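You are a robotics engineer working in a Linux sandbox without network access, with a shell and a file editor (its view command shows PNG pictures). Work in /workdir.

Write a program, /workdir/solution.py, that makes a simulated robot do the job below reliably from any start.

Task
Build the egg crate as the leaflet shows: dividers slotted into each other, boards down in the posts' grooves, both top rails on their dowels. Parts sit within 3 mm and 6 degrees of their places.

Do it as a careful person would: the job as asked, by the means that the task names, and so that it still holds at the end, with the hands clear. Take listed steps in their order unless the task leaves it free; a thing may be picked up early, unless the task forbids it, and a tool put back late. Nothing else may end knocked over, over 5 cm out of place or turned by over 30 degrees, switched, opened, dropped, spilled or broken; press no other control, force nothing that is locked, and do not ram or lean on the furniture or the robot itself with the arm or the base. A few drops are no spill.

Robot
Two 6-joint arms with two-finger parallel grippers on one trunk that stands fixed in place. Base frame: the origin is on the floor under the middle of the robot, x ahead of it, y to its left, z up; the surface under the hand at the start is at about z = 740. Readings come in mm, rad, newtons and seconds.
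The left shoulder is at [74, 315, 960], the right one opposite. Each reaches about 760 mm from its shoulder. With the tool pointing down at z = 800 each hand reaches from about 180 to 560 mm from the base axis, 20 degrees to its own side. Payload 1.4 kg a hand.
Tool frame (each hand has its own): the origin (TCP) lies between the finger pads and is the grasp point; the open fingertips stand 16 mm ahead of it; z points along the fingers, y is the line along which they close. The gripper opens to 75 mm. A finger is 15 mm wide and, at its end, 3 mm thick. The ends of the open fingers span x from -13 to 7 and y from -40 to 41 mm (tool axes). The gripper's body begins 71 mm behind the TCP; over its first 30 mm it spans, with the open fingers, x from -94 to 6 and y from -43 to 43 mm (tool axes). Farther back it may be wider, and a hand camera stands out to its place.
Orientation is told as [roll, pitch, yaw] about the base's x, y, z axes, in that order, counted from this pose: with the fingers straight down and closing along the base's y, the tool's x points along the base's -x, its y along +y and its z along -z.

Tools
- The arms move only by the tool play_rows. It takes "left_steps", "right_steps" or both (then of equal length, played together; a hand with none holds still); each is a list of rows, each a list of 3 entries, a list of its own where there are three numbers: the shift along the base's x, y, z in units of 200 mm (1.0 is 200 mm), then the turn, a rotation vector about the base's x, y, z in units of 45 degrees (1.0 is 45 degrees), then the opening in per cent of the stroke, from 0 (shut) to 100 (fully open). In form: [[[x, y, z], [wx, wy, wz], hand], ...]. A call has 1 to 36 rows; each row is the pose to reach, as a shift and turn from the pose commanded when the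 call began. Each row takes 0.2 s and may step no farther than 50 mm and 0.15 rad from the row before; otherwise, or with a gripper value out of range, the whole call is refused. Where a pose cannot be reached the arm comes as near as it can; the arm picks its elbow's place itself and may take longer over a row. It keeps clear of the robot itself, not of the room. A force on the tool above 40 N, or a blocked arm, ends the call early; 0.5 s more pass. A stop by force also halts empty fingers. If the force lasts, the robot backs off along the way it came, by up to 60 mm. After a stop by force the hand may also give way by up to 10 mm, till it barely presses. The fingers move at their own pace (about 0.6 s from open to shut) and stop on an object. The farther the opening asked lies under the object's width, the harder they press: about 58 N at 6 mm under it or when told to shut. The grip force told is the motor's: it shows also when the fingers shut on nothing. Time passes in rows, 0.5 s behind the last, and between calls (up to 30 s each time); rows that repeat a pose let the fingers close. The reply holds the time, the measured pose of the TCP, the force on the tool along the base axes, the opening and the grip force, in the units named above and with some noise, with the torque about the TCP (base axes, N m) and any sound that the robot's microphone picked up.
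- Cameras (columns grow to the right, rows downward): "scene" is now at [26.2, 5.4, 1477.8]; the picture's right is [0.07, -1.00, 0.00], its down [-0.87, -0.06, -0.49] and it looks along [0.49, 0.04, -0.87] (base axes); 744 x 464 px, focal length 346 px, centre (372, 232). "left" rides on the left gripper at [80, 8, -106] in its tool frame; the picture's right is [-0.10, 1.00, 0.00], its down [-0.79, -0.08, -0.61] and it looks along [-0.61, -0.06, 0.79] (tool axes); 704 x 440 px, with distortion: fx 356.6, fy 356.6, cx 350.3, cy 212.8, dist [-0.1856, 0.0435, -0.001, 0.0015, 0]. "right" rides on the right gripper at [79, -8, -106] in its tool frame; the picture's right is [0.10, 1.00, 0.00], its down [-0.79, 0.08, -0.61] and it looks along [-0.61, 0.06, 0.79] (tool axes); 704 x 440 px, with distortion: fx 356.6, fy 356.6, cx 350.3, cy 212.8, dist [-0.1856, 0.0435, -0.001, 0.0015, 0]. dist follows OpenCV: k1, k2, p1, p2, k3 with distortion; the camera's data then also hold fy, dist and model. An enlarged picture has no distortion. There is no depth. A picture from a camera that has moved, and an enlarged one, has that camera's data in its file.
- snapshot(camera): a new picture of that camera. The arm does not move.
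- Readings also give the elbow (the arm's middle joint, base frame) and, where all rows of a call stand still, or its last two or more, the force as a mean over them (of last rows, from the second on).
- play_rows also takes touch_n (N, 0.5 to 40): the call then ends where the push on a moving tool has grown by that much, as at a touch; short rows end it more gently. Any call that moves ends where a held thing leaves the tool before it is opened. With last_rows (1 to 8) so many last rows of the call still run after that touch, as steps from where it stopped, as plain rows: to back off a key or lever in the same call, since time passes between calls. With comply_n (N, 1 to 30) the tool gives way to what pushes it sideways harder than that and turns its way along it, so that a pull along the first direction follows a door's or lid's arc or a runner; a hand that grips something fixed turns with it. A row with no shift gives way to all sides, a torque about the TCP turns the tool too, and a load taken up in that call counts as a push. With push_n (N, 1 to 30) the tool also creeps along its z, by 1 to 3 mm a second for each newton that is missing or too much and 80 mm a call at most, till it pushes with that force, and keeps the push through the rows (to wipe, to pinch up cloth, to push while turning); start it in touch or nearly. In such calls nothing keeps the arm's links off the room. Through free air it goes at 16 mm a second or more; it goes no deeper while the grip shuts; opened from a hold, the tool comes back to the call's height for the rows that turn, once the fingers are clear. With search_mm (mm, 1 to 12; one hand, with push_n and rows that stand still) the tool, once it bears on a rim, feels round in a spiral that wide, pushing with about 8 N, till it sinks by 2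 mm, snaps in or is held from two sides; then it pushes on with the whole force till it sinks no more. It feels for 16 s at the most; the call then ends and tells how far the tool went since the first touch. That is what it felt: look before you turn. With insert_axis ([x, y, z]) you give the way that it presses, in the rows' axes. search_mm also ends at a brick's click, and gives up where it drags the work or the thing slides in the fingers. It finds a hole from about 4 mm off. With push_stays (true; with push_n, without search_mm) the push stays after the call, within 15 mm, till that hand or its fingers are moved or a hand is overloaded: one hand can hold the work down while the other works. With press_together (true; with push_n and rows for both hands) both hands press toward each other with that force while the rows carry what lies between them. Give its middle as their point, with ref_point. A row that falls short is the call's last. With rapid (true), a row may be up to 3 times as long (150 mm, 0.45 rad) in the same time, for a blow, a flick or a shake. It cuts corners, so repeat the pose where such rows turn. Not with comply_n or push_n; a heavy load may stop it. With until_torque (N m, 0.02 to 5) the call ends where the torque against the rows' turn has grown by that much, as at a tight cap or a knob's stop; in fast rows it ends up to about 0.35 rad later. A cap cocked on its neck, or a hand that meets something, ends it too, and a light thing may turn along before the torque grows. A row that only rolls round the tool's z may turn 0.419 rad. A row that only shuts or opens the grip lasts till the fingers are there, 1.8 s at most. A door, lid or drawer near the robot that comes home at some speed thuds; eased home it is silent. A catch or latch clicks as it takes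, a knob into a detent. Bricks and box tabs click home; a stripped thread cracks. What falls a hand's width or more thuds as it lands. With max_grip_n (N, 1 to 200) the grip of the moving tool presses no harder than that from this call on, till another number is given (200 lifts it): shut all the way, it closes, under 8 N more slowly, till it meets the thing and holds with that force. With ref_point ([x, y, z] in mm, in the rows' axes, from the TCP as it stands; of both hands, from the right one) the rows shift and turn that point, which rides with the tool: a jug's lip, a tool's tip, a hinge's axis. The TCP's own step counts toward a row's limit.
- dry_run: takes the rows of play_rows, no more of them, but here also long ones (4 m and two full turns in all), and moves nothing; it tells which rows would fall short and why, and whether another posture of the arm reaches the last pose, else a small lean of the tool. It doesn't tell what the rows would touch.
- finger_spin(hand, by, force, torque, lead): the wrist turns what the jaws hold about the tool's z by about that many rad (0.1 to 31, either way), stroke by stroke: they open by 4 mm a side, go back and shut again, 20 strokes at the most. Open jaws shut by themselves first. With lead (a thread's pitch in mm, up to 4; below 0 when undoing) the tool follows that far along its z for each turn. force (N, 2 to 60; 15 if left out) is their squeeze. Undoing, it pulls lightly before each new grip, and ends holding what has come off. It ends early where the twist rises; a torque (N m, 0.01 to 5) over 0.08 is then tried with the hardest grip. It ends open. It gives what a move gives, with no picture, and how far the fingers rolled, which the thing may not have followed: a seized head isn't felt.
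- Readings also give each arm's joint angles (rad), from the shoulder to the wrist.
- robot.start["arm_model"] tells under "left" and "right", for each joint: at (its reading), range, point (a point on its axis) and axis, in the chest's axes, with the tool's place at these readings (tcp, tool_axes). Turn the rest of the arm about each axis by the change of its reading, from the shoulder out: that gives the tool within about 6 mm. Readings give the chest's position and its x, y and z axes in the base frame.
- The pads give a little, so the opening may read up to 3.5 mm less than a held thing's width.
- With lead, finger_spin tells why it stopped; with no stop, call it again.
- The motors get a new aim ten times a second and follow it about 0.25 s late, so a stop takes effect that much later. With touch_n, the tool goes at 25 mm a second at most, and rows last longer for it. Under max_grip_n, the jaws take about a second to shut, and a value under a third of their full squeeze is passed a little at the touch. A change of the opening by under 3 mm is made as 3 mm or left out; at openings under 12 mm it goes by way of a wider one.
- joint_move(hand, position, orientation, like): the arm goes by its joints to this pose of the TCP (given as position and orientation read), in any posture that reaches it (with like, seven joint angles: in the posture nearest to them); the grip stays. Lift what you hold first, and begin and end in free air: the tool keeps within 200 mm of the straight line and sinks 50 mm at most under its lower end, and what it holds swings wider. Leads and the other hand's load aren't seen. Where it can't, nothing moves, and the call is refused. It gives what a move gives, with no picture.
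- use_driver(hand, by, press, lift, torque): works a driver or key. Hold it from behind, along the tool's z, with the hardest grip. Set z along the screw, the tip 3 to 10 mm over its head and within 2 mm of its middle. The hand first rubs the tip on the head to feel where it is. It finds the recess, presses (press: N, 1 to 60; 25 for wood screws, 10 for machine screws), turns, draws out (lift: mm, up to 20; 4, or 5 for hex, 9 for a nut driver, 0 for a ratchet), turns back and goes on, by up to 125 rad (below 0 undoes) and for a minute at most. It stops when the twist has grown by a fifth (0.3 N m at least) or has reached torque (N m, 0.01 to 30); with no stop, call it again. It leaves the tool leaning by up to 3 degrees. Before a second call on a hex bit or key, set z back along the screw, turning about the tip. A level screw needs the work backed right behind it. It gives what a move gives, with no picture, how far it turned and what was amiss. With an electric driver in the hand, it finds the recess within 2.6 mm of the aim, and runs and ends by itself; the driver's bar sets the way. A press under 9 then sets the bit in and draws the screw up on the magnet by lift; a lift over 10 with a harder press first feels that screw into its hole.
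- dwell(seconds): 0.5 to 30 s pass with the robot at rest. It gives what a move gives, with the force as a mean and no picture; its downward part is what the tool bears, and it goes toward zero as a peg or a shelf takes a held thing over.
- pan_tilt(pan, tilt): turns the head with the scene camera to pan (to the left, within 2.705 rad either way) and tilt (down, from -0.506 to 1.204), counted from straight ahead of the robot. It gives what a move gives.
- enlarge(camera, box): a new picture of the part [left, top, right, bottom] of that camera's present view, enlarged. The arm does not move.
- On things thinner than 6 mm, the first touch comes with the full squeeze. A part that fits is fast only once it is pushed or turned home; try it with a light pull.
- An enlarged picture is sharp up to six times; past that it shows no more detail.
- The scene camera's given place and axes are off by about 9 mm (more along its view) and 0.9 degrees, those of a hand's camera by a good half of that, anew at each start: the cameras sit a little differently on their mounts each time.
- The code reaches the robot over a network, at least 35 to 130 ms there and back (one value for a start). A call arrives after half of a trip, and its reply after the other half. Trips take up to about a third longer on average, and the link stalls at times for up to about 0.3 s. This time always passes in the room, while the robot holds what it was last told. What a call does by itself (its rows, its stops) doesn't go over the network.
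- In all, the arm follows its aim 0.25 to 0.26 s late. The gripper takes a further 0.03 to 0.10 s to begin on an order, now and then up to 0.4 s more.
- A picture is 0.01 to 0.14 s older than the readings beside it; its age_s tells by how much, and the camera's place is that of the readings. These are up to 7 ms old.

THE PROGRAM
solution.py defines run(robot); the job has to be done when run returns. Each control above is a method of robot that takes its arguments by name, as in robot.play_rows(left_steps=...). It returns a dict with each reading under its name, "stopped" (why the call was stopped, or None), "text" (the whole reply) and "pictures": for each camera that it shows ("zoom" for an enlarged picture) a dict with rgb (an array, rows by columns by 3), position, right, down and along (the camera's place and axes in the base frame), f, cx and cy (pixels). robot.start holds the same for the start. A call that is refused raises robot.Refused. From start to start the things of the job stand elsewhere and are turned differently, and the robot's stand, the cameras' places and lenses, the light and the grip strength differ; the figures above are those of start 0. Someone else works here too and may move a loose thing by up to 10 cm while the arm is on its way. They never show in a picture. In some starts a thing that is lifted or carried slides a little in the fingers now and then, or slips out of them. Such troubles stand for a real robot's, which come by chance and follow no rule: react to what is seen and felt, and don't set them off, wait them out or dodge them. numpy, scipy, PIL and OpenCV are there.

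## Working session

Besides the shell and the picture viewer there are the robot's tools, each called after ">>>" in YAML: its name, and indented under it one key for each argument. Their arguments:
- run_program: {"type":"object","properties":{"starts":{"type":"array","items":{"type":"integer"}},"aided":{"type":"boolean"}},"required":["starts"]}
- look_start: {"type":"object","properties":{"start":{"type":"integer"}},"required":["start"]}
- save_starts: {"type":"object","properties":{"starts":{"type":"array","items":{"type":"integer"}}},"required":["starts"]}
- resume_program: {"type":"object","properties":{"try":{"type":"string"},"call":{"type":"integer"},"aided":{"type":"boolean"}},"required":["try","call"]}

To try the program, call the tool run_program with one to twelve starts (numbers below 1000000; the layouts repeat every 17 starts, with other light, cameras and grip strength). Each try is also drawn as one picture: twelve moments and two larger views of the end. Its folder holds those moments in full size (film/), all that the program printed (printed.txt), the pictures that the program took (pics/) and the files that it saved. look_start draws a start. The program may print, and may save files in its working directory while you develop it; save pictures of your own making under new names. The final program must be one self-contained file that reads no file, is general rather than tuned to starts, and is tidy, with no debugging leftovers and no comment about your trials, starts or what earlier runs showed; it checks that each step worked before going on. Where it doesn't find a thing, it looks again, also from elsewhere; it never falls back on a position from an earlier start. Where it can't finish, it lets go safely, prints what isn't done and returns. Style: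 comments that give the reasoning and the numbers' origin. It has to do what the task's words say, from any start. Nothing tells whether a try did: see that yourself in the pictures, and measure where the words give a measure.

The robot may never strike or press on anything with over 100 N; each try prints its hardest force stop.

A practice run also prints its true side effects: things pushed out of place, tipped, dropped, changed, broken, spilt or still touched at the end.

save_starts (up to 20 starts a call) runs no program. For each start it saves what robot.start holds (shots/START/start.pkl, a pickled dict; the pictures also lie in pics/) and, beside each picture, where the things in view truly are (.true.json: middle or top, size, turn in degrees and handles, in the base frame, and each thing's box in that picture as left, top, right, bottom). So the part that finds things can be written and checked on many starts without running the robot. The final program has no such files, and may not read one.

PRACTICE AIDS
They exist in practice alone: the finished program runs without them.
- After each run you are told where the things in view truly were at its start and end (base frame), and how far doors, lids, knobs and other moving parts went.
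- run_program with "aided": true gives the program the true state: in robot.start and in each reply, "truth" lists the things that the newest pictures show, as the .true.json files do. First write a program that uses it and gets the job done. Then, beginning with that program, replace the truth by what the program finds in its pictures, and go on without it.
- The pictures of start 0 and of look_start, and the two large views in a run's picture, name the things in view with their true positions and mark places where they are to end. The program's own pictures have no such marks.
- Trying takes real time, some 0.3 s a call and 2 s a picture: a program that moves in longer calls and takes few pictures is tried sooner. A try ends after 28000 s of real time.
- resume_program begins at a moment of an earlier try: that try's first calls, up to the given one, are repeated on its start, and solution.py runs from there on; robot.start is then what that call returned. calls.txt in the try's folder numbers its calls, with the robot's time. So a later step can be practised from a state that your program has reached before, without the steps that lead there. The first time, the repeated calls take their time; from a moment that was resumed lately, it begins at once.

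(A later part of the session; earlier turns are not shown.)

```bash
cd /workdir; wc -l src/*.py; grep -n "trunk" src/*.py | head -40; awk 'length>120' src/*.py
```

```text
   190 src/10_geometry.py
   158 src/20_parts.py
   286 src/30_vision.py
   147 src/35_finding.py
   138 src/37_fallen.py
   151 src/40_kinematics.py
   226 src/45_arm.py
   271 src/50_bench.py
   533 src/60_plan.py
   647 src/70_job.py
  2747 total
src/40_kinematics.py:9:# The turn stops where the arm would pass the trunk. The elbow stops 26 degrees short of straight:
src/50_bench.py:32:        self.trunk = Frame(np.eye(4), Shape().solid((-300, -520, 800), (175, 520, 865)))
src/50_bench.py:45:        return self.strangers(*frames) + [self.trunk, self.wall]
src/50_bench.py:85:        screens = shown + [self.trunk]
src/50_bench.py:257:        return Clues(view, kind, self.things, [self.trunk], self.open_table)
src/60_plan.py:345:        # The fingers need about 30 mm between the crate and the trunk.
src/60_plan.py:347:        total, level = gap_cost(nearest - self.trunk.shape.boxes[0, 1, 0] - 30), pose(EZ * FLOOR_TOP)
src/60_plan.py:389:        around = self.fixed_round(thing) + [self.trunk, self.wall]
src/60_plan.py:451:        # Out to the side it is in no one's way later; under the trunk it could not be lifted again.
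src/60_plan.py:454:        worth += 20 * (room < 25) + NEVER * ((room < 8) | (balls[..., 0].min(1) < self.trunk.shape.boxes[0, 1, 0] + 15))
src/60_plan.py:482:        """The lack of room, and the joint angles, on the way up to a level; under the trunk it first steps out."""
src/70_job.py:570:        screens = self.things + [part, self.trunk]
```

```bash
cd /workdir; cat src/50_bench.py
```

```text
# ----------------------------------------------------------------------------
# What is where: the arms, the cameras and the things, kept up to date from pictures
# ----------------------------------------------------------------------------
class Changed(Halt):
    """The pictures don't show a thing where it was."""

    def __init__(self, thing=None):
        super().__init__(f"the {thing.name} is not where it was" if thing else "things have moved")
        self.thing = thing


def corners(thing, margin=0.0):
    boxes = thing.shape.boxes
    return apply(thing.world, box_points(boxes[:, 0].min(0) - margin, boxes[:, 1].max(0) + margin, 1e3))


def outline_balls(thing, step=10):
    """Points on the edges of a thing's box, in its own axes, as balls of no size."""
    boxes = thing.shape.boxes
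    return np.pad(box_points(boxes[:, 0].min(0), boxes[:, 1].max(0), step), ((0, 0), (0, 1)))


class Bench:
    def __init__(self, robot):
        self.robot, self.rng = robot, np.random.default_rng(0)
        self.left, self.right = self.arms = Arm(robot, "left"), Arm(robot, "right")
        self.left.partner, self.right.partner = self.right, self.left
        self.things, self.missing, self.marks = [], [], []
        self.floor = self.head = self.open_table = None
        self.wide = {arm.name: View(robot.start["pictures"][arm.name], arm.camera) for arm in self.arms}
        # The plate that carries the arms may overhang the table.
        self.trunk = Frame(np.eye(4), Shape().solid((-300, -520, 800), (175, 520, 865)))
        # A wall runs along the table's left end; an arm may hide that end in this first picture.
        picture = robot.start["pictures"]["scene"]
        self.wall = Frame(pose(EY * max(Survey(View(picture, Frame(given_pose(picture)))).left_end(), 590)),
                          Shape().solid((-300, 0, 0), (1000, 300, 2000)))

    def family(self, thing):
        return [t for t in self.things if t.rides_on(thing)]

    def strangers(self, *frames):
        return [t for t in self.things if not any(t.rides_on(frame) for frame in frames)]

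    def obstacles(self, *frames):
        return self.strangers(*frames) + [self.trunk, self.wall]

    # -- pictures
    def view(self, arm=None, points=None):
        """A picture from a hand or the head, enlarged on the points if there are any, the arms masked."""
        name, camera = (arm.name, arm.camera) if arm else ("scene", self.head)
        if points is None:
            picture = self.robot.snapshot(camera=name)["pictures"][name]
        else:
            size, uv = self.wide[name].size, self.wide[name].project(points)
            half = np.clip((np.ptp(uv, axis=0) / size).max(), 1 / 6, 0.98) * size / 2
            centre = np.clip((uv.min(0) + uv.max(0)) / 2, half + 1, size - half - 1)
            box = np.r_[centre - half, centre + half].round(1).tolist()
            picture = self.robot.enlarge(camera=name, box=box)["pictures"]["zoom"]
        view = View(picture, camera)
        self.mask(view)
        return view

    def close_up(self, thing):
        return self.view(None, np.vstack([corners(t, 15) for t in self.family(thing)]))

    def mask(self, view):
        view.cover(np.zeros_like(view.blind))
        for arm in self.arms:
            frames, own = arm.links(arm.q), view.camera is arm.camera
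            lumps = [apply(frames[6], finger_corners(arm.width, side, rows))
                     for side in (-1, 1) for rows in ([0, 1], [1, 2], [2, 3, 4, 5])]
            lumps += [apply(frames[link], points) for link, points in (COVERS[:1] if own else COVERS)]
            margin = 1.2 if own else 2 + np.sqrt(np.trace(arm.hand_doubt()[:3, :3]))
            for lump in lumps:
                local = apply(inv(view.camera.world), lump)
                local = local[local[:, 2] > 20]
                if len(local) > 2:
                    hull = cv2.convexHull(view.pixels(local).round().astype(np.int32))
                    cv2.fillConvexPoly(view.blind, hull, 1)
                    cv2.polylines(view.blind, [hull], True, 1, int(2 * margin * view.f[0] / local[:, 2].mean()) + 1)

    def look(self, views, *wanted):
        """Fits the hands and the things to the views. The wanted things have to show, each near where it was."""
        shown = [t for t in self.things if any(view.faces(corners(t, 20)) for view in views)]
        screens = shown + [self.trunk]
        arms = [arm for arm in self.arms if arm.held or any(view.camera is arm.camera for view in views)]
        free = {arm.hand: arm.hand_doubt() for arm in arms}
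        for thing in shown:
            if thing in wanted or thing.parent is self.floor and self.floor in wanted:
                free[thing] = thing.doubt + thing.wander
            elif thing.parent is None:
                free[thing] = thing.doubt + thing.wander / (1 if any(t.rides_on(thing) for t in wanted) else 25)
        before = {frame: frame.local for frame in free}
        means = {**before, **{t: t.place for t in shown if t in free and t.place is not None}}
        widened = dict.fromkeys(free, 1)
        standing = [t for t in shown if not any(t.rides_on(arm.hand) for arm in arms)]
        for arm in arms:
            hunt([view for view in views if view.camera is arm.camera], standing, screens, arm.hand, free[arm.hand],
                 self.rng)
        self.marks, doubts = fit(views, shown, screens, free, (3, 1.5, 1), means)
        # What fits badly or is restless is sought farther afield, and stays there if it fits better.
        # A big miss is never put down to a hand: it is far more likely that a thing has moved.
        for widen in (1, 12):
            found = False
            for frame in sorted((f for f in free if widen == 1 or f in shown), key=lambda f: f.parent is not None):
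                count, share = support(self.marks, frame)
                if count > 15 and (share < (0.72 if widen == 1 else 0.6 if frame in wanted else 0.45)
                                   or widen == 1 and frame in shown and frame.restless):
                    loose = (free[frame] + (doubt(2, 0.5) if frame not in shown else frame.wander)) * widen
                    if self.seek(views, shown, screens, frame, loose):
                        found, widened[frame] = True, 4 * widen
                        means[frame] = frame.local
            if found:
                self.marks, doubts = fit(views, shown, screens, {f: C * widened[f] for f, C in free.items()},
                                         (2, 1), means)
        missing = [t for t in wanted if not self.shows(t)]
        if missing or any(len(m.uv) > 60 and support([m])[1] < 0.35 for m in self.marks if m.view is views[0]):
            for frame in free:
                frame.local = before[frame]
            raise Changed(*missing[:1])
        for arm in arms:
            arm.learn(doubts[arm.hand])
        for thing in shown:
            if thing in free and thing.place is None:
                thing.doubt = doubts[thing]

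    def seek(self, views, shown, screens, frame, loose):
        """Tries a frame all over its covariance; tells whether it has found a clearly better pose."""
        start = frame.local
        own = [view for view in views if view.camera.rides_on(frame)]
        bodies = [t for t in shown if t.rides_on(frame) != bool(own)]
        views = own or views
        old = merit(fit(views, bodies, screens, {frame: loose}, (1,))[0], frame)
        frame.local = start
        hunt(views, bodies, screens, frame, loose, self.rng, tries=800)
        marks, _ = fit(views, bodies, screens, {frame: loose}, (2, 1))
        if merit(marks, frame) > old + 3 + 0.03 * support(marks, frame)[0]:
            return True
        frame.local = start
        return False

    def shows(self, thing):
        count, share = support(self.marks, thing)
        return count >= 15 and share > 0.45

    # -- the first look round
    def find_kit(self):
        """Finds the floor, the racks with their parts and the rails, and the head camera's true place."""
        for pan, tilt in ((0, 0.98), (0.12, 0.9), (-0.12, 1.06)):
            self.robot.pan_tilt(pan=pan, tilt=tilt)
            self.robot.dwell(seconds=0.5)
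            picture = self.robot.snapshot(camera="scene")["pictures"]["scene"]
            self.head, self.things = Frame(given_pose(picture)), []
            wide = self.wide["scene"] = View(picture, self.head)
            self.mask(wide)
            survey, found = Survey(wide), []
            for kind in [FLOOR, *RACKS, RAIL, RAIL]:
                thing = Thing(kind, flat(0, 0, FLOOR_TOP if kind is FLOOR else TABLE))
                family = [thing] + [Thing(stocked, local, thing) for stocked, local in kind.stock]
                for part in family[1:]:
                    # A post has little play in its block; a board can slide and lean in its ribs.
                    part.doubt = doubt((0.5, 0.5, 0.1), (0.5, 0.5, 2)) if part.kind is POST else doubt(
                        (2, 0.4, 0.1), (2, 0.1, 0.3))
                    part.wander = part.doubt / 2
                found.append(search(survey, thing, family, self.things, self.rng))
                self.things += family
            if all(found):
                break
        else:
            raise Halt("the kit could not be found")
        self.floor = self.things[0]
        tops = [t for t in self.things if t.parent is None]
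        views = [self.close_up(top) for top in tops[:4]]
        # The known sizes and the level table give the camera's height and lean.
        free = {self.head: doubt(10, 1), **{t: sliding(30, 5) for t in tops}}
        fit([wide], self.things, self.things, free, (2, 1))
        fit([wide] + views, self.things, self.things, free, (4, 2, 1))
        # The block looks the same either way round, but its posts' grooves don't.
        block, *posts = self.family(tops[3])
        block.local = max((block.local, block.local @ flat(0, 0, 0, np.pi)),
                          key=lambda local: sum(self.evidence(block, views, local, post) for post in posts))
        self.marks, _ = fit([wide] + views, self.things, self.things, free, (1.5, 1))
        survey = Survey(wide)
        self.open_table, self.wall.local = survey.open_table(self.things), pose(EY * max(survey.left_end(), 590))

    def evidence(self, frame, views, local, part):
        """How many more of a part's edge points show than chance would give, were a frame at this pose."""
        start, frame.local = frame.local, local
        marks = [m for m in (Marks(view, [part], self.things, pitch=3) for view in views) if len(m.uv)]
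        for m in marks:
            m.search(3)
        count, share = support(marks)
        frame.local = start
        return count * (share - 0.55)

    def turn_to_fit(self, part, views, upright=False):
        """Colour doesn't tell which way grooves and slots face; the edges do. What has neither is taken as upright."""
        start, ways = part.local, part.kind.alike()
        if upright or part.kind in (SIDE, END, RAIL):
            top = max((part.world @ turn)[2, 2] for turn in ways)
            ways = [turn for turn in ways if (part.world @ turn)[2, 2] > top - 1e-6]
        # In its socket a post shows only one groove, and chance may then favour a wrong turn by a dozen points.
        trust = 12 if upright else 3
        part.local = start @ max(ways, key=lambda turn: self.evidence(part, views, start @ turn, part)
                                 + trust * np.allclose(turn, np.eye(4)))
        # Its covariances count in its own axes.
        carry = carrying(inv(part.local) @ start)
        part.doubt, part.wander = carry @ part.doubt @ carry.T, carry @ part.wander @ carry.T

    def find_fingers(self, arm, views):
        """The camera sits some millimetres off its given place on the hand; the fingers' outline tells where."""
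        fingers = Frame(np.eye(4), fingers_shape(arm.width), arm.hand)
        loose, given = doubt((4, 4, 7), 0.1), arm.camera.local
        for view in views:
            view.cover(np.zeros_like(view.blind))
        hunt(views, [fingers], [], arm.camera, loose, self.rng)
        marks, _ = fit(views, [fingers], [], {arm.camera: loose}, (3, 1.5, 1), {arm.camera: given})
        for view in views:
            self.mask(view)
        return support(marks)[1]

    # -- looking round again
    def lose(self, part):
        part.attach(None)
        part.place, part.fallen = None, True
        self.things.remove(part)
        self.missing.append(part)

    def confirm(self, thing):
        with suppress(Changed):
            self.look([self.close_up(thing)], thing)
            return True
        return False

    def take_stock(self, suspect):
        """Finds again what has been moved on the table. Parts that don't show, and a suspect one, go missing."""
        survey = Survey(self.view())
        for top in [t for t in self.things if t.parent is None]:
            family, before = self.family(top), top.local
            if not self.confirm(top):
                top.doubt = sliding(3, 1.5, before)
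                if search(survey, top, family, self.strangers(top), self.rng) and self.confirm(top):
                    suspect = None if suspect in family else suspect
                else:
                    # A rack that has not moved may fail to show because its parts have.
                    top.local = before
                    self.marks, _ = fit([self.close_up(top)], self.things, self.things, {top: sliding(1, 0.3)}, (1,))
                    if top.kind in LEAFLET:
                        self.lose(top)
                        continue
            for part in (t for t in family if t.kind in LEAFLET):
                count, share = support(self.marks, part)
                if part is suspect or count > 30 and share < 0.3:
                    self.lose(part)

    def clues(self, view, kind):
        return Clues(view, kind, self.things, [self.trunk], self.open_table)

    def adopt(self, part):
        """Takes a fallen part, as found, back among the things; it rides on what it lies on."""
        self.missing.remove(part)
        self.things.append(part)
        part.restless = False
        part.doubt, part.wander = doubt(2, 2, part.kind.middle), doubt(0.7, 0.7, part.kind.middle)
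        if part.over_table()[3] < 3.5:
            part.rest_on_table()
        elif part.over_table()[0] > 4:
            middle = (part.world @ part.kind.middle)[:3, 3]
            for top in (t for t in self.things if t.kind not in LEAFLET):
                if (np.abs(apply(inv(top.world), middle)) < top.shape.boxes[0, 1])[:2].all():
                    part.attach(top)
```

```bash
cd /workdir; cat src/60_plan.py
```

```text
# ----------------------------------------------------------------------------
# Planning: grasps, the order of the parts, where the work should lie, and the arms' ways
# ----------------------------------------------------------------------------
NEVER = 1000.0  # the cost of what cannot be done
MARGIN = 7.0  # between each open finger and the part
HANDOVER_COST, HANDOVER_WAY = 8.0, 80.0  # as against a poor hold; the straight way in and out of each hand
HAND_TURNS = np.array([rot(EZ * heading * DEG) @ rot(EX * lean * DEG) @ rot(-EY * tilt * DEG) @ DOWN
                       for heading in range(0, 360, 20) for lean in range(-60, 61, 20) for tilt in range(-20, 61, 20)])


@cache
def grasp_pose(height, depth, heading, tilt):
    """The tool with its lowest corner depth under a height, and the pads' ends about the z axis."""
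    back = (TIP - 6) * np.sin(tilt) * np.array([np.cos(heading), np.sin(heading), 0])
    return tool_pose(EZ * (height + TIP * np.cos(tilt) + 7 * abs(np.sin(tilt)) - depth) - back, heading, tilt)


class Grasps:
    """Tool poses in a thing's axes, each with the width gripped, the opening before that, its depth and a cost.

    hold is square to the faces; take may slant off them to reach farther, and the pads then square the thing up."""

    def __init__(self, *columns):
        self.columns = self.hold, self.take, self.width, self.opening, self.depth, self.cost = columns

    def __getitem__(self, which):
        return Grasps(*(column[which] for column in self.columns))

    def square(self):
        return self[np.abs(self.take - self.hold).max((1, 2)) < 1e-6]


def grasps_at(spots, leans=(0,), skews=(0,), tilts=(-15, -8, 0, 8, 15, 22, 29, 35, 40, 45, 50)):
    """A spot is (frame, height, width, depth, cost): the pads close along the frame's y on what stands there."""
    rows = []
    for (frame, height, width, depth, cost), lean, skew in product(spots, leans, skews):
        # At the height of a thing, a tilted finger is up to 30 mm wide.
        opening = round((width + 30 * abs(np.sin(skew * DEG))) / np.cos(skew * DEG) + 2 * MARGIN)
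        rise = abs(np.sin(lean * DEG))
        if skew and opening > STROKE or rise * width > height / 2:
            continue
        # The lean tips the thing over a lower edge, or about a higher point if that would put the pads over 3 mm
        # off their spot. It leaves the low finger no deeper.
        pivot = EZ * max(height - depth / 2 - 3 / max(rise, 1e-3), 0)
        slant = pose(pivot + EZ * rise * opening / 2, rot(EZ * skew * DEG) @ rot(EX * lean * DEG)) @ pose(-pivot)
        for heading, tilt in product((0, np.pi), tilts):
            hold = grasp_pose(height, depth, heading, tilt * DEG)
            rows.append((frame @ hold, frame @ slant @ hold, width, min(opening, STROKE), depth,
                         cost + (tilt / 40) ** 2 + abs(lean) ** 0.5 + abs(skew) / 10))
    return Grasps(*(np.array(column) for column in zip(*rows)))


def part_grasps(kind, offsets, depth, leans=(0,)):
    """Off the middle, the weight turns a part in the pads, and one end of it is less well guided."""
    return grasps_at([(flat(x, 0, 0, axis), kind.size[2], kind.size[1], depth, (x / 50) ** 2)
                      for x in offsets for axis in ((0, QUARTER) if kind is POST else (0,))], leans)


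@cache
def pinches(kind):
    """Every way to get hold of a part, however it lies; those for building are only a few of them."""
    spots = []
    for R in SQUARE_TURNS[SQUARE_TURNS[:, :, 0].sum(1) > 0]:
        length, width, height = np.abs(R.T) @ kind.size
        offsets = np.linspace(-1, 1, 2 * int(length / 50) + 1) * max(length / 2 - 12, 0)
        # On a thin board the fingertips go right down to the table.
        for x, depth in product(offsets if width <= BOARD_HEIGHT else (), (min(height + 0.5, 11), 18)):
            spots.append((kind.middle @ pose(R=R) @ pose((x, 0, -height / 2)), height, width, depth,
                          (x / 60) ** 2 + (18 - depth) / 8))
    return grasps_at(spots, (0, -7, 7, -14, 14), (0, -15, 15, -35, 35), (-45, -30, -15, 0, 15, 30, 45, 55))


# The offsets keep the fingers off the slots and the dividers that cross. The ribs let a board lean by 5 degrees.
GRASPS = {LONG: part_grasps(LONG, (-26, 26), 22),
          CROSS: part_grasps(CROSS, (-7, 0, 7), 18, (0, -3, 3)),
          POST: part_grasps(POST, (0,), 26),
          SIDE: part_grasps(SIDE, (-26, 0, 26), 19),
          END: part_grasps(END, (-13, 0, 13), 20, (0, -3, 3)),
          RAIL: part_grasps(RAIL, (-55, -28, 0, 28, 55), 10.5, (0, -7, 7, -14, 14)),
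          # The floor is dragged by a pair of clips, a stand by an empty pair of ribs.
          FLOOR: grasps_at([(flat(a * CLIP_X, b * CLIP_Y, 0, axis), CLIP_HEIGHT, width, 7.5, cost)
                            for a, b in SIGNS for axis, width, cost in ((0, 14, 0), (QUARTER, 24, 0.5))])}
GRASPS.update({rack: grasps_at([(flat(x, T[1, 3], 0), 22, kind.size[1] + 17.4, 11, (x / 30) ** 2 + abs(T[1, 3]) / 80)
                                for kind, T in rack.stock for x in (-30, 0, 30)]) for rack in RACKS[:2]})
# How far above its place a part first meets what guides it.
ENTRY = {LONG: CLIP_HEIGHT, CROSS: DIVIDER_HEIGHT, POST: TENON, SIDE: POST_HEIGHT + DOWEL, END: POST_HEIGHT + DOWEL,
         RAIL: DOWEL}
# Half the distance between the two points at which a part meets its guides, and what it meets there.
SPAN = {LONG: CLIP_X, CROSS: CLIP_Y, POST: 7, SIDE: SIDE.size[0] / 2, END: END.size[0] / 2, RAIL: POST_Y}
MATES = {LONG: FLOOR, CROSS: LONG, POST: FLOOR, SIDE: POST, END: POST, RAIL: POST}


class Gate:
    """A rim that a part passes at a height over its place; slack is how far off it may be, along and across.

    With end 1 or -1 only that end passes it, and the part dips by so much towards its end 1.
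    The gate goes with the parts that form the rim, by up to follows along and across."""

    def __init__(self, kind, height, slack, end=0, dip=0.0, along=0.0, follows=(50, 50)):
        self.height, self.slack, self.follows = height, slack, np.array(follows) * (height > 0)
        self.ends = [(end + 1) // 2] if end else [0, 1]
        self.pose = pose((along, 0, height + end * dip), rot(EY * dip / SPAN[kind]))


def gates(kind, low=0, leaning=False):
    """The gates of a kind of part from the top down, the floor's face last. The chamfers take about 1.5 mm."""
    if kind in (SIDE, END):
        # The dowels leave 2 mm at either end, the grooves 0.5 mm without a chamfer that way. So one corner
        # goes in first, well inside its groove, and then lies against its post while the other follows.
        # That one is in by only 3 mm, which the posts' play would undo, so the board is centred before it goes on.
        return [Gate(kind, POST_HEIGHT + DOWEL, (0.8, 1)), Gate(kind, POST_HEIGHT, (0.8, 0.5), 1, 3.25, -2.1),
                Gate(kind, POST_HEIGHT, (0.8, 0.6), -1, 3.25, 1.6), Gate(kind, POST_HEIGHT - 11, (1, 2)),
                Gate(kind, 0, None)]
    if kind is CROSS:
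        # Two dividers meet at their edges, and again where the edges reach the slots' ends. From there on
        # the cross divider, its low end first, draws the long ones into line and sets them upright.
        slots = [Gate(kind, SLOT_END, (0.6, 1), end, 3.75 * low, follows=(50, 1.5)) for end in (low, -low)]
        plumb = Gate(kind, SLOT_END - 7, (0.8, 1), follows=(0, 1.5)) if leaning else slots[1]
        return [Gate(kind, DIVIDER_HEIGHT, (0.9, 0.5)), *slots, plumb, Gate(kind, 0, (1.5, 0.6))]
    if kind is LONG:
        return [Gate(kind, CLIP_HEIGHT, (1.5, 0.5)), Gate(kind, 0, (1, 3))]
    return [Gate(kind, ENTRY[kind], (0.45, 0.45)), Gate(kind, 0, None)]


def turns(kind, right_only=False):
    """The ways round that a part may go into a place, each with a cost.

    A post that the wrist cannot bring round from the block goes in facing another way, and is turned from there."""
    if kind is POST:
        return [(flat(0, 0, 0, i * QUARTER), 9 * (i > 0)) for i in range(1 if right_only else 4)]
    return [(np.eye(4), 0), (flat(0, 0, 0, np.pi), 0)]


def reach_cost(arm, tools, rise, spare=2 * DEG):
    """Grows as a joint nears its limit, at the tool poses or that much above them, and on the other arm's side.

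    It also grows near a pose at which something has gone wrong, so that the next go is a different one."""
    room = np.minimum(*(headroom(arm.true_angles(shifted(tools, EZ * z)) - arm.errors[:6]) for z in (0, rise)))
    # Within 10 degrees of a limit the small moves of fitting may run into it.
    cost = sum(weight * np.maximum(1 - room / (zone * DEG), 0) ** 2 for weight, zone in ((2, 25), (8, 10)))
    cost += np.maximum(-arm.side * tools[..., 1, 3] / 90 - 1, 0) ** 2
    for T in arm.mishaps:
        apart_mm, apart_rad = (tools - T)[..., :2, 3], (tools - T)[..., :3, :3] / np.sqrt(2)
        cost += 3 * np.exp(-((apart_mm / 30) ** 2).sum(-1) - ((apart_rad / (15 * DEG)) ** 2).sum((-1, -2)))
    return np.where(room > spare, cost, NEVER)


def gap_cost(gap):
    return np.where(gap > 2, 3 * np.maximum(1 - gap / 12, 0) ** 2, NEVER)


def hand_gaps(tools, openings, bodies, which=True):
    """The open gripper's clearance from the table and the bodies at each tool pose (at those in which only)."""
    gaps = np.full(len(tools), 30.0)
    for opening in np.unique(openings):
        some = (openings == opening) & which
        if some.any():
            gaps[some] = clearance(carried(tools[some], gripper_balls(opening)), bodies, table=TABLE - 2)
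    return gaps


def apart(balls, others):
    """The smallest gap between two sets of balls."""
    return (cdist(balls[:, :3], others[:, :3]) - balls[:, 3:] - others[:, 3]).min()


def oddness(kind, hold):
    """How unlike the grasps for building a hold is; 8 mm or 12 degrees from the nearest one count as 1."""
    D = inv(hold) @ GRASPS[kind].hold
    turn = np.linalg.norm(rotvec(D[:, :3, :3]), axis=1)
    return ((np.linalg.norm(D[:, :3, 3], axis=1) / 8) ** 2 + (turn / (12 * DEG)) ** 2).min()


def slide_path(start, goal, timing=1.0):
    """Poses from start to goal on the table; the turn comes early for a timing under 1 and late for one over it."""
    turn = wrap(yaw_of(goal) - yaw_of(start))
    return np.array([flat(*(start[:3, 3] + s * (goal - start)[:3, 3]), yaw_of(start) + turn * s ** timing)
                     for s in np.linspace(0, 1, 13)])


def footprint(thing, family):
    """The outlines of a thing and of all that rides on it, in its own axes."""
    return np.vstack([carried(inv(thing.world) @ part.world, outline_balls(part, 20)) for part in family])


class Move:
    """Which arm takes which part, by which grasp, and where to."""

    def __init__(self, arm, part, grasp, place=None):
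        self.arm, self.part, self.grasp, self.place = arm, part, grasp, place


def cheapest_of(options):
    """Of (cost, anything) the one with the lowest cost; None in place of what cannot be done."""
    return min([(NEVER, None), *options], key=lambda option: option[0])


class Planner(Bench):
    def loose(self, kind):
        return [t for t in self.things if t.kind is kind and t.place is None]

    def vacant(self, kind):
        taken = [t.place[:3, 3] for t in self.things if t.kind is kind and t.place is not None]
        return [place for place in kind.places if not any(np.allclose(place[:3, 3], p) for p in taken)]

    def free_arms(self):
        return [arm for arm in self.arms if arm.held is None]

    def tied(self):
        """Until a cross divider ties them, the long ones tip over in their clips at a breath, by 12 degrees."""
        return len(self.vacant(CROSS)) < len(CROSS.places)

    def buried(self, part):
        """Whether parts of a later step are in, which may rest on this one."""
        return any(t.place is not None and LEAFLET.index(t.kind) > LEAFLET.index(part.kind) for t in self.things)

    def passages(self, kind):
        """All poses over its place that a part may have to take, that in the place last."""
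        lows = (1, -1) if kind is CROSS and not self.tied() else (0,)
        return np.array([gate.pose for low in lows for gate in gates(kind, low)])[:, None]

    def entered(self, part):
        """The vacant place between whose guides a part stands, if any."""
        for place, (turn, _) in product(self.vacant(part.kind), turns(part.kind, True)):
            off = twist_between(self.floor.world @ place @ turn, part.world)
            if (np.abs(off) < spread((8, 6, ENTRY[part.kind] - 2), 15)).all():
                return place @ turn
        return None

    # -- parts
    def next_move(self, parts):
        """The first move of the cheapest order for these parts of one kind; None if none of them is in reach."""
        kind = parts[0].kind
        grasps, places = GRASPS[kind], self.vacant(kind)
        ghosts = [Frame(place, kind.shape, self.floor) for place in places]
        others = self.obstacles(*parts)

        def costs(tools, rise, own, peers):
            """By arm and grasp for the reach and the room at the last tools; by peer, should it stand there."""
            reach = np.array([reach_cost(arm, tools, rise).max(0) for arm in self.arms])
            gaps = [hand_gaps(tools[-1], grasps.opening, bodies, reach.min(0) < NEVER)
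                    for bodies in [others] + [[peer] * (peer is not own) for peer in peers]]
            return reach + gap_cost(gaps[0]), gap_cost(np.array(gaps[1:]))

        way = self.passages(kind)
        picks = [costs(part.world @ grasps.take[None], 20, part, parts) for part in parts]
        puts = [[costs(ghost.world @ turn @ way @ grasps.hold, 8, ghost, ghosts) for turn, _ in turns(kind)]
                for ghost in ghosts]

        @cache
        def cheapest(waiting, empty):
            options = [(NEVER * len(empty), None)]
            filled = [j for j in range(len(places)) if j not in empty]
            # The middle cross divider goes first: it ties the long ones together with the least leverage.
            for j, i in product(empty[:1] if kind is CROSS else empty, waiting):
                pick = grasps.cost + picks[i][0] + picks[i][1][list(waiting)].max(0)
                rest = cheapest(tuple(k for k in waiting if k != i), tuple(k for k in empty if k != j))[0]
                for (turn, extra), (put, blocked) in zip(turns(kind), puts[j]):
                    total = extra + pick + put + blocked[filled].max(0, initial=0)
                    a, g = np.unravel_index(total.argmin(), total.shape)
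                    if total[a, g] < NEVER:
                        options.append((total[a, g] + rest, Move(self.arms[a], parts[i], grasps[g], places[j] @ turn)))
            return min(options, key=lambda option: option[0])

        return cheapest(tuple(range(len(parts))), tuple(range(len(places))))[1]

    def deliveries(self, arm, part, grasps, lenient=False):
        """The places that come next for a part, and by place and grasp the cost of putting it there."""
        kind = part.kind
< truncated lines 270-297 >
...         cost[g] += 12 * (hand_gaps(astray, grasps.opening[[g] * 4], around).min() < -0.5)
                    found.append((cost[g], Move(arm, part, grasps[g])))
                if len(found) > 10 * count:
                    break
            options += sorted(found, key=lambda option: option[0])[:count]
        return options

    def fetch(self, part):
        """A move for a part that no grasp for building reaches: some pinch, to be followed by a handover if need be."""
        options = []
        for cost, move in self.pickings(part):
            direct = self.deliveries(move.arm, part, move.grasp[None])[1].min() + oddness(part.kind, move.grasp.hold)
            options.append((cost + min(direct, self.handover(move.arm, part, move.grasp)[0]), move))
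        return cheapest_of(options)[1]

    def handover(self, giver, part, grasp):
        """(cost, move) for the other hand to take over a part in the air; the move's place is in the room."""
        taker, grasps, options = giver.partner, GRASPS[part.kind].square(), []
        hold, opening = grasp.hold, grasp.opening
        backs = np.array([pose(-EZ * back) for back in (0, 30, HANDOVER_WAY)])
        mine = np.vstack(carried(hold @ backs, gripper_balls(opening)))
        gaps = np.array([apart(mine, np.vstack(carried(T @ backs, gripper_balls(o))))
                         for T, o in zip(grasps.hold, grasps.opening)])
        # Each hand may be 5 mm off in a posture that no picture has shown yet.
        worth = grasps.cost + gap_cost((gaps - 8) / 2) + self.deliveries(taker, part, grasps)[1].min(0)
        grasps, worth = grasps[worth < NEVER], worth[worth < NEVER]

        def strain(arm, tools):
            return sum(reach_cost(arm, tools @ back, 0) for back in backs[::2]) + 6 * (1 + tools[..., 2, 2]) ** 2

        poses = np.array([pose((x, y, 925), R) for x in (330, 400, 470) for y in (-70, 0, 70)
                          for R in HAND_TURNS @ hold[:3, :3].T]) @ inv(part.kind.middle)
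        # Should the part fall, it had better not be near the table's edge.
        own = strain(giver, poses @ hold) + 5 * np.maximum(1 - on_grid(self.open_table, poses[:, :3, 3]) / 100, 0)
        poses, own = poses[own < NEVER], own[own < NEVER]
        total = own[:, None] + worth + strain(taker, poses[:, None] @ grasps.hold)
        for k, g in zip(*np.unravel_index(np.argsort(total, axis=None)[:150:3], total.shape)):
            hands, limbs = zip(*[(carried(T, gripper_balls(o)), arm_balls(arm.links(arm.solve(T)))) for arm, T, o in (
                (giver, poses[k] @ hold, opening), (taker, poses[k] @ grasps.hold[g], grasps.opening[g]))])
            everything = np.vstack([*hands, carried(poses[k], outline_balls(part))])
            gap = min(clearance(everything, self.obstacles(part), enough=50),
                      apart(limbs[0], np.vstack([hands[1], limbs[1]])), apart(limbs[1], hands[0]))
            cost = HANDOVER_COST + total[k, g] + gap_cost((gap - 20) / 2)
            options.append((cost, Move(taker, part, grasps[g], poses[k])))
        return cheapest_of(options)

    def build_cost(self, floors):
        """What the rest of the job would cost in reach with the floor at each of these poses."""
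        # The fingers need about 30 mm between the crate and the trunk.
        nearest = carried(floors, outline_balls(self.floor, 1e3))[..., 0].min(1)
        total, level = gap_cost(nearest - self.trunk.shape.boxes[0, 1, 0] - 30), pose(EZ * FLOOR_TOP)
        built = [Frame(level, FLOOR.shape)]
        for kind in LEAFLET:
            grasps, parts, places = GRASPS[kind].square(), self.loose(kind), self.vacant(kind)
            # A place that neither arm reaches is bad enough to rule a pose out if there is any other.
            table = np.full((len(parts), len(places), len(floors)), NEVER / 10)
            for arm in self.arms:
                picks = np.reshape([reach_cost(arm, t.world @ grasps.hold, 20) for t in parts], (-1, len(grasps.hold)))
                # A part that is out of reach will be brought nearer on its side, or handed over from the other.
                for pick, part in zip(picks, parts):
                    if pick.min() >= NEVER and part.world[1, 3] * arm.side > 0:
                        pick[:] = 0
                picks = np.minimum(picks, 3 * HANDOVER_COST)
                for (j, place), (turn, extra) in product(enumerate(places), turns(kind)):
                    tools = place @ turn @ grasps.hold
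                    cost = extra + grasps.cost + gap_cost(hand_gaps(level @ tools, grasps.opening, built))
                    some = np.flatnonzero(cost < NEVER)
                    put = cost[some] + reach_cost(arm, floors[:, None] @ tools[some], ENTRY[kind] + 10)
                    table[:, j] = np.minimum(table[:, j], (picks[:, None, some] + put).min(2, initial=NEVER))
            total = total + np.min([sum((table[i, j] for j, i in enumerate(order)), np.zeros(len(floors)))
                                    for order in permutations(range(len(parts)), len(places))], 0)
            built += [Frame(level @ place, kind.shape) for place in kind.places]
        return total

    # -- sliding the floor or a stand
    def fixed_round(self, thing):
        """All but the parts that lie on the table, which can be lifted out of the way."""
        return [t for t in self.strangers(thing) if t.parent is not None or t.kind not in LEAFLET]

    def room_for(self, thing, poses):
        """The gap that a thing at each pose leaves to the table's edge and to all that is fixed."""
        balls = carried(poses, footprint(thing, self.family(thing)))
        base = balls[:, balls[0, :, 2] < TABLE + 2, :3]
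        return np.minimum(clearance(balls, self.fixed_round(thing), table=0, enough=50),
                          on_grid(self.open_table, base).min(1) + 5)

    def handle(self, thing, path):
        """The arm and the grasp that can follow the longest start of a path, and how many poses that is."""
        grasps, options = GRASPS[thing.kind], []
        tools = path[:, None] @ grasps.hold
        riders = [t for t in self.family(thing) if t is not thing]
        own = grasps.cost + gap_cost(hand_gaps(tools[0], grasps.opening, riders))
        around = self.fixed_round(thing) + [self.trunk, self.wall]
        for arm in self.free_arms():
            cost = np.maximum.accumulate(reach_cost(arm, tools, 12) + own)
            for k in range(0, len(path), 2):
                cost[k:] += gap_cost(hand_gaps(tools[k], grasps.opening, around, cost[k] < NEVER) - 5) / 3
            count = (cost < NEVER / 3).sum(0)
            best = (cost[count - 1, np.arange(len(count))] - 1.5 * count + NEVER * (count == 0)).argmin()
            options.append((count[best], -cost[count[best] - 1, best], arm, best))
        count, _, arm, grasp = max(options, key=lambda option: option[:2])
        return arm, grasps[grasp], count

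    def best_slide(self, thing, goals, worth):
        """The free path, if any, to the goal that is best by worth(goals), by its room and by the way's length."""
        start = thing.world
        goals = np.concatenate([[start], goals])
        room = self.room_for(thing, goals)
        least = min(12, room[0] - 3)
        goals, room = goals[room > least], room[room > least]
        way = (np.linalg.norm((goals - start)[:, :2, 3], axis=1) / 150
               + np.abs(wrap(np.arctan2(goals[:, 1, 0], goals[:, 0, 0]) - yaw_of(start))) / (60 * DEG))
        cost = worth(goals) + 3 * np.maximum(1 - room / 45, 0) ** 2 + way + 2 * (way > 1e-6)
        for k in np.argsort(cost)[:300]:
            if cost[k] >= NEVER:
                break
            if k == 0:
                return goals[:1]
            for timing in (1, 2.5, 0.4):
                path = slide_path(start, goals[k], timing)
                if self.room_for(thing, path).min() > least and self.handle(thing, path)[2] > 4:
                    return path
        return None

    def floor_slide(self):
        """Both arms have to reach all round the crate, which they do only between them and near the robot."""
        yaw = yaw_of(self.floor.world)
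        goals = np.array([flat(x, y, FLOOR_TOP, yaw + wrap(a * DEG - yaw, np.pi)) for x in range(300, 521, 20)
                          for y in range(-80, 141, 20) for a in range(-105, 16, 15)])
        return self.best_slide(self.floor, goals, self.build_cost)

    def stand_slide(self, stand):
        grasps = [(inv(stand.world) @ t.world @ GRASPS[t.kind].hold, GRASPS[t.kind].cost)
                  for t in self.family(stand) if t is not stand]
        arm = self.left if stand.world[1, 3] > 0 else self.right
        goals = np.array([shifted(stand.world @ flat(0, 0, 0, a * DEG), (x, y, 0)) for x in range(-200, 1, 20)
                          for y in range(-120, 121, 20) for a in (-30, -15, 0, 15, 30)])
        return self.best_slide(stand, goals, lambda poses: sum(
            (reach_cost(arm, poses[:, None] @ tools, 30) + 4 * cost).min(1) for tools, cost in grasps))

    def in_the_way(self, thing, path):
        swept = carried(path, footprint(thing, self.family(thing)))
        return [t for t in self.strangers(thing) if t.parent is None and t.kind in LEAFLET
                and clearance(swept, [t], table=0).min() < 18]

    def lay_aside(self, part, pickings, swept=()):
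        """Of (cost, move) the best one, with a place on the table that is clear of the swept frames."""
        around = self.obstacles(part)
        spots = np.array([flat(x, y, TABLE, a * DEG) for x in range(200, 541, 20) for y in range(-600, 601, 30)
                          for a in range(0, 360, 15)]) @ part.lying()
        balls = carried(spots, outline_balls(part, 30))
        edge = on_grid(self.open_table, balls[..., :3]).min(1)
        spots, balls, edge = spots[edge > 20], balls[edge > 20], edge[edge > 20]
        room = clearance(balls, around + list(swept), table=0, enough=70)
        # Out to the side it is in no one's way later; under the trunk it could not be lifted again.
        worth = 3 * (1 - room / 70) ** 2 + 3 * (1 - np.minimum(edge / 90, 1)) - np.abs(spots[:, 1, 3]) / 500
        worth += np.linalg.norm((spots - part.world)[:, :2, 3], axis=1) / 400
        worth += 20 * (room < 25) + NEVER * ((room < 8) | (balls[..., 0].min(1) < self.trunk.shape.boxes[0, 1, 0] + 15))
        options = []
        for cost, move in pickings:
            tools = spots @ move.grasp.hold
            total = cost + worth + reach_cost(move.arm, tools, 40)
            for k in np.argsort(total)[:60:4]:
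                gap = clearance(carried(tools[k], gripper_balls(move.grasp.opening)), around, table=0)
                options.append((total[k] + gap_cost(gap - 8), Move(move.arm, part, move.grasp, spots[k])))
        cost, move = cheapest_of(options)
        if cost > NEVER / 2:
            raise Halt(f"there is no room to lay the {part.name} aside")
        return move

    # -- the arms' ways
    def body_balls(self, arm, q):
        frames = arm.links(q)
        hand = [gripper_balls(round(arm.width))]
        if arm.held:
            hand.append(carried(arm.held.local, outline_balls(arm.held)))
        return np.concatenate([carried(frames[6], np.vstack(hand)), arm_balls(frames)], -2)

    def gaps(self, arm, path):
        """The clearance of an arm, with what it holds, from everything else at each set of joint angles."""
        balls = self.body_balls(arm, path)
        other = self.body_balls(arm.partner, arm.partner.q)
        return np.minimum(clearance(balls, self.obstacles(arm.hand)), [apart(b, other) for b in balls])

    def ladder(self, arm, q, level):
        """The lack of room, and the joint angles, on the way up to a level; under the trunk it first steps out."""
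        T, options = arm.links(q)[-1], []
        for out in (0, 30):
            rungs = np.vstack([q] + [drawn_in(arm.solve(shifted(T, (out, 0, z))))
                                     for z in np.arange(level - T[2, 3], 5, -20)[::-1]])
            gaps = self.gaps(arm, rungs)
            options.append((3 * (min(gaps[0], 8) - 2 - gaps.min()), rungs))
            if options[0][0] <= 0 or T[0, 3] > 280:
                break
        return min(options, key=lambda option: option[0])

    def route(self, arm, goal):
        """The lack of room, and three legs of joint angles: up, over everything as low as will do, and down."""
        options = []
        # A part that has fallen may stick up anywhere.
        for level in range(940 if self.missing else 780, 1061, 20):
            lacks, (up, down) = zip(*(self.ladder(arm, q, level) for q in (arm.q, goal)))
            over = np.linspace(up[-1], down[-1], int(np.abs(down[-1] - up[-1]).max() / (3 * DEG)) + 3)
            options.append((max(25 - self.gaps(arm, over).min(), *lacks), [up[1:], over[1:], down[::-1][1:]]))
            if options[-1][0] <= 0:
                break
        short, legs = min(options, key=lambda option: option[0])
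        return short, [leg for leg in legs if len(leg)]

    def best_view(self, arm, tools, liking):
        """(cost, joint angles) for the best of these tool poses to take a picture from."""
        q = arm.solve(tools)
        gaps = clearance(self.body_balls(arm, q), self.obstacles(arm.hand))
        cost = reach_cost(arm, tools, 0) + gap_cost(gaps - 15) - liking
        return cost.min(), q[cost.argmin()]

    def lookout(self, arm):
        """Joint angles at which the idle hand's camera sees the crate from the side, out of the other's way.

        The fingers leave only the top of its picture clear, which looks nearly along the tool."""
        azimuths, distances = np.array(list(product((90, 100, 110, 120), (290, 330)))).T
        tools = [tool_pose(apply(flat(*self.floor.world[:3, 3], away), (distance, 0, 250)), away + np.pi, 46 * DEG)
                 for away, distance in zip(arm.side * azimuths * DEG, distances)]
        return self.best_view(arm, np.array(tools), azimuths / 100 + distances / 200)[1]

    def overlook(self, part, seen_from):
        """(cost, joint angles, arm) for a picture of a part, from another side than the pictures so far.

        Seen edge-on, a board could be anywhere in its plane, so a view of its face is better."""
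        spot, face = (part.world @ part.kind.middle)[:3, 3], part.world[:3, part.kind.size.argmin()]
        # The clear part of the picture lies a little towards the tool's -x.
        tools = np.array([tool_pose(spot, heading * DEG, tilt * DEG) @ pose((60, 0, -190 / np.cos(tilt * DEG)))
                          for heading in range(0, 360, 30) for tilt in (0, 15, 30, 45)])
        along = unit(spot - (tools @ self.left.camera.local)[:, :3, 3])
        novelty = np.minimum(cdist(along, unit(spot - np.array(seen_from))).min(1), 0.7)
        liking = 4 * (novelty + np.minimum(np.abs(along @ face), 0.5) - tools[:, 2, 2] - 1)
        return min(((*self.best_view(arm, tools, liking), arm) for arm in self.free_arms()), key=lambda view: view[0])
```

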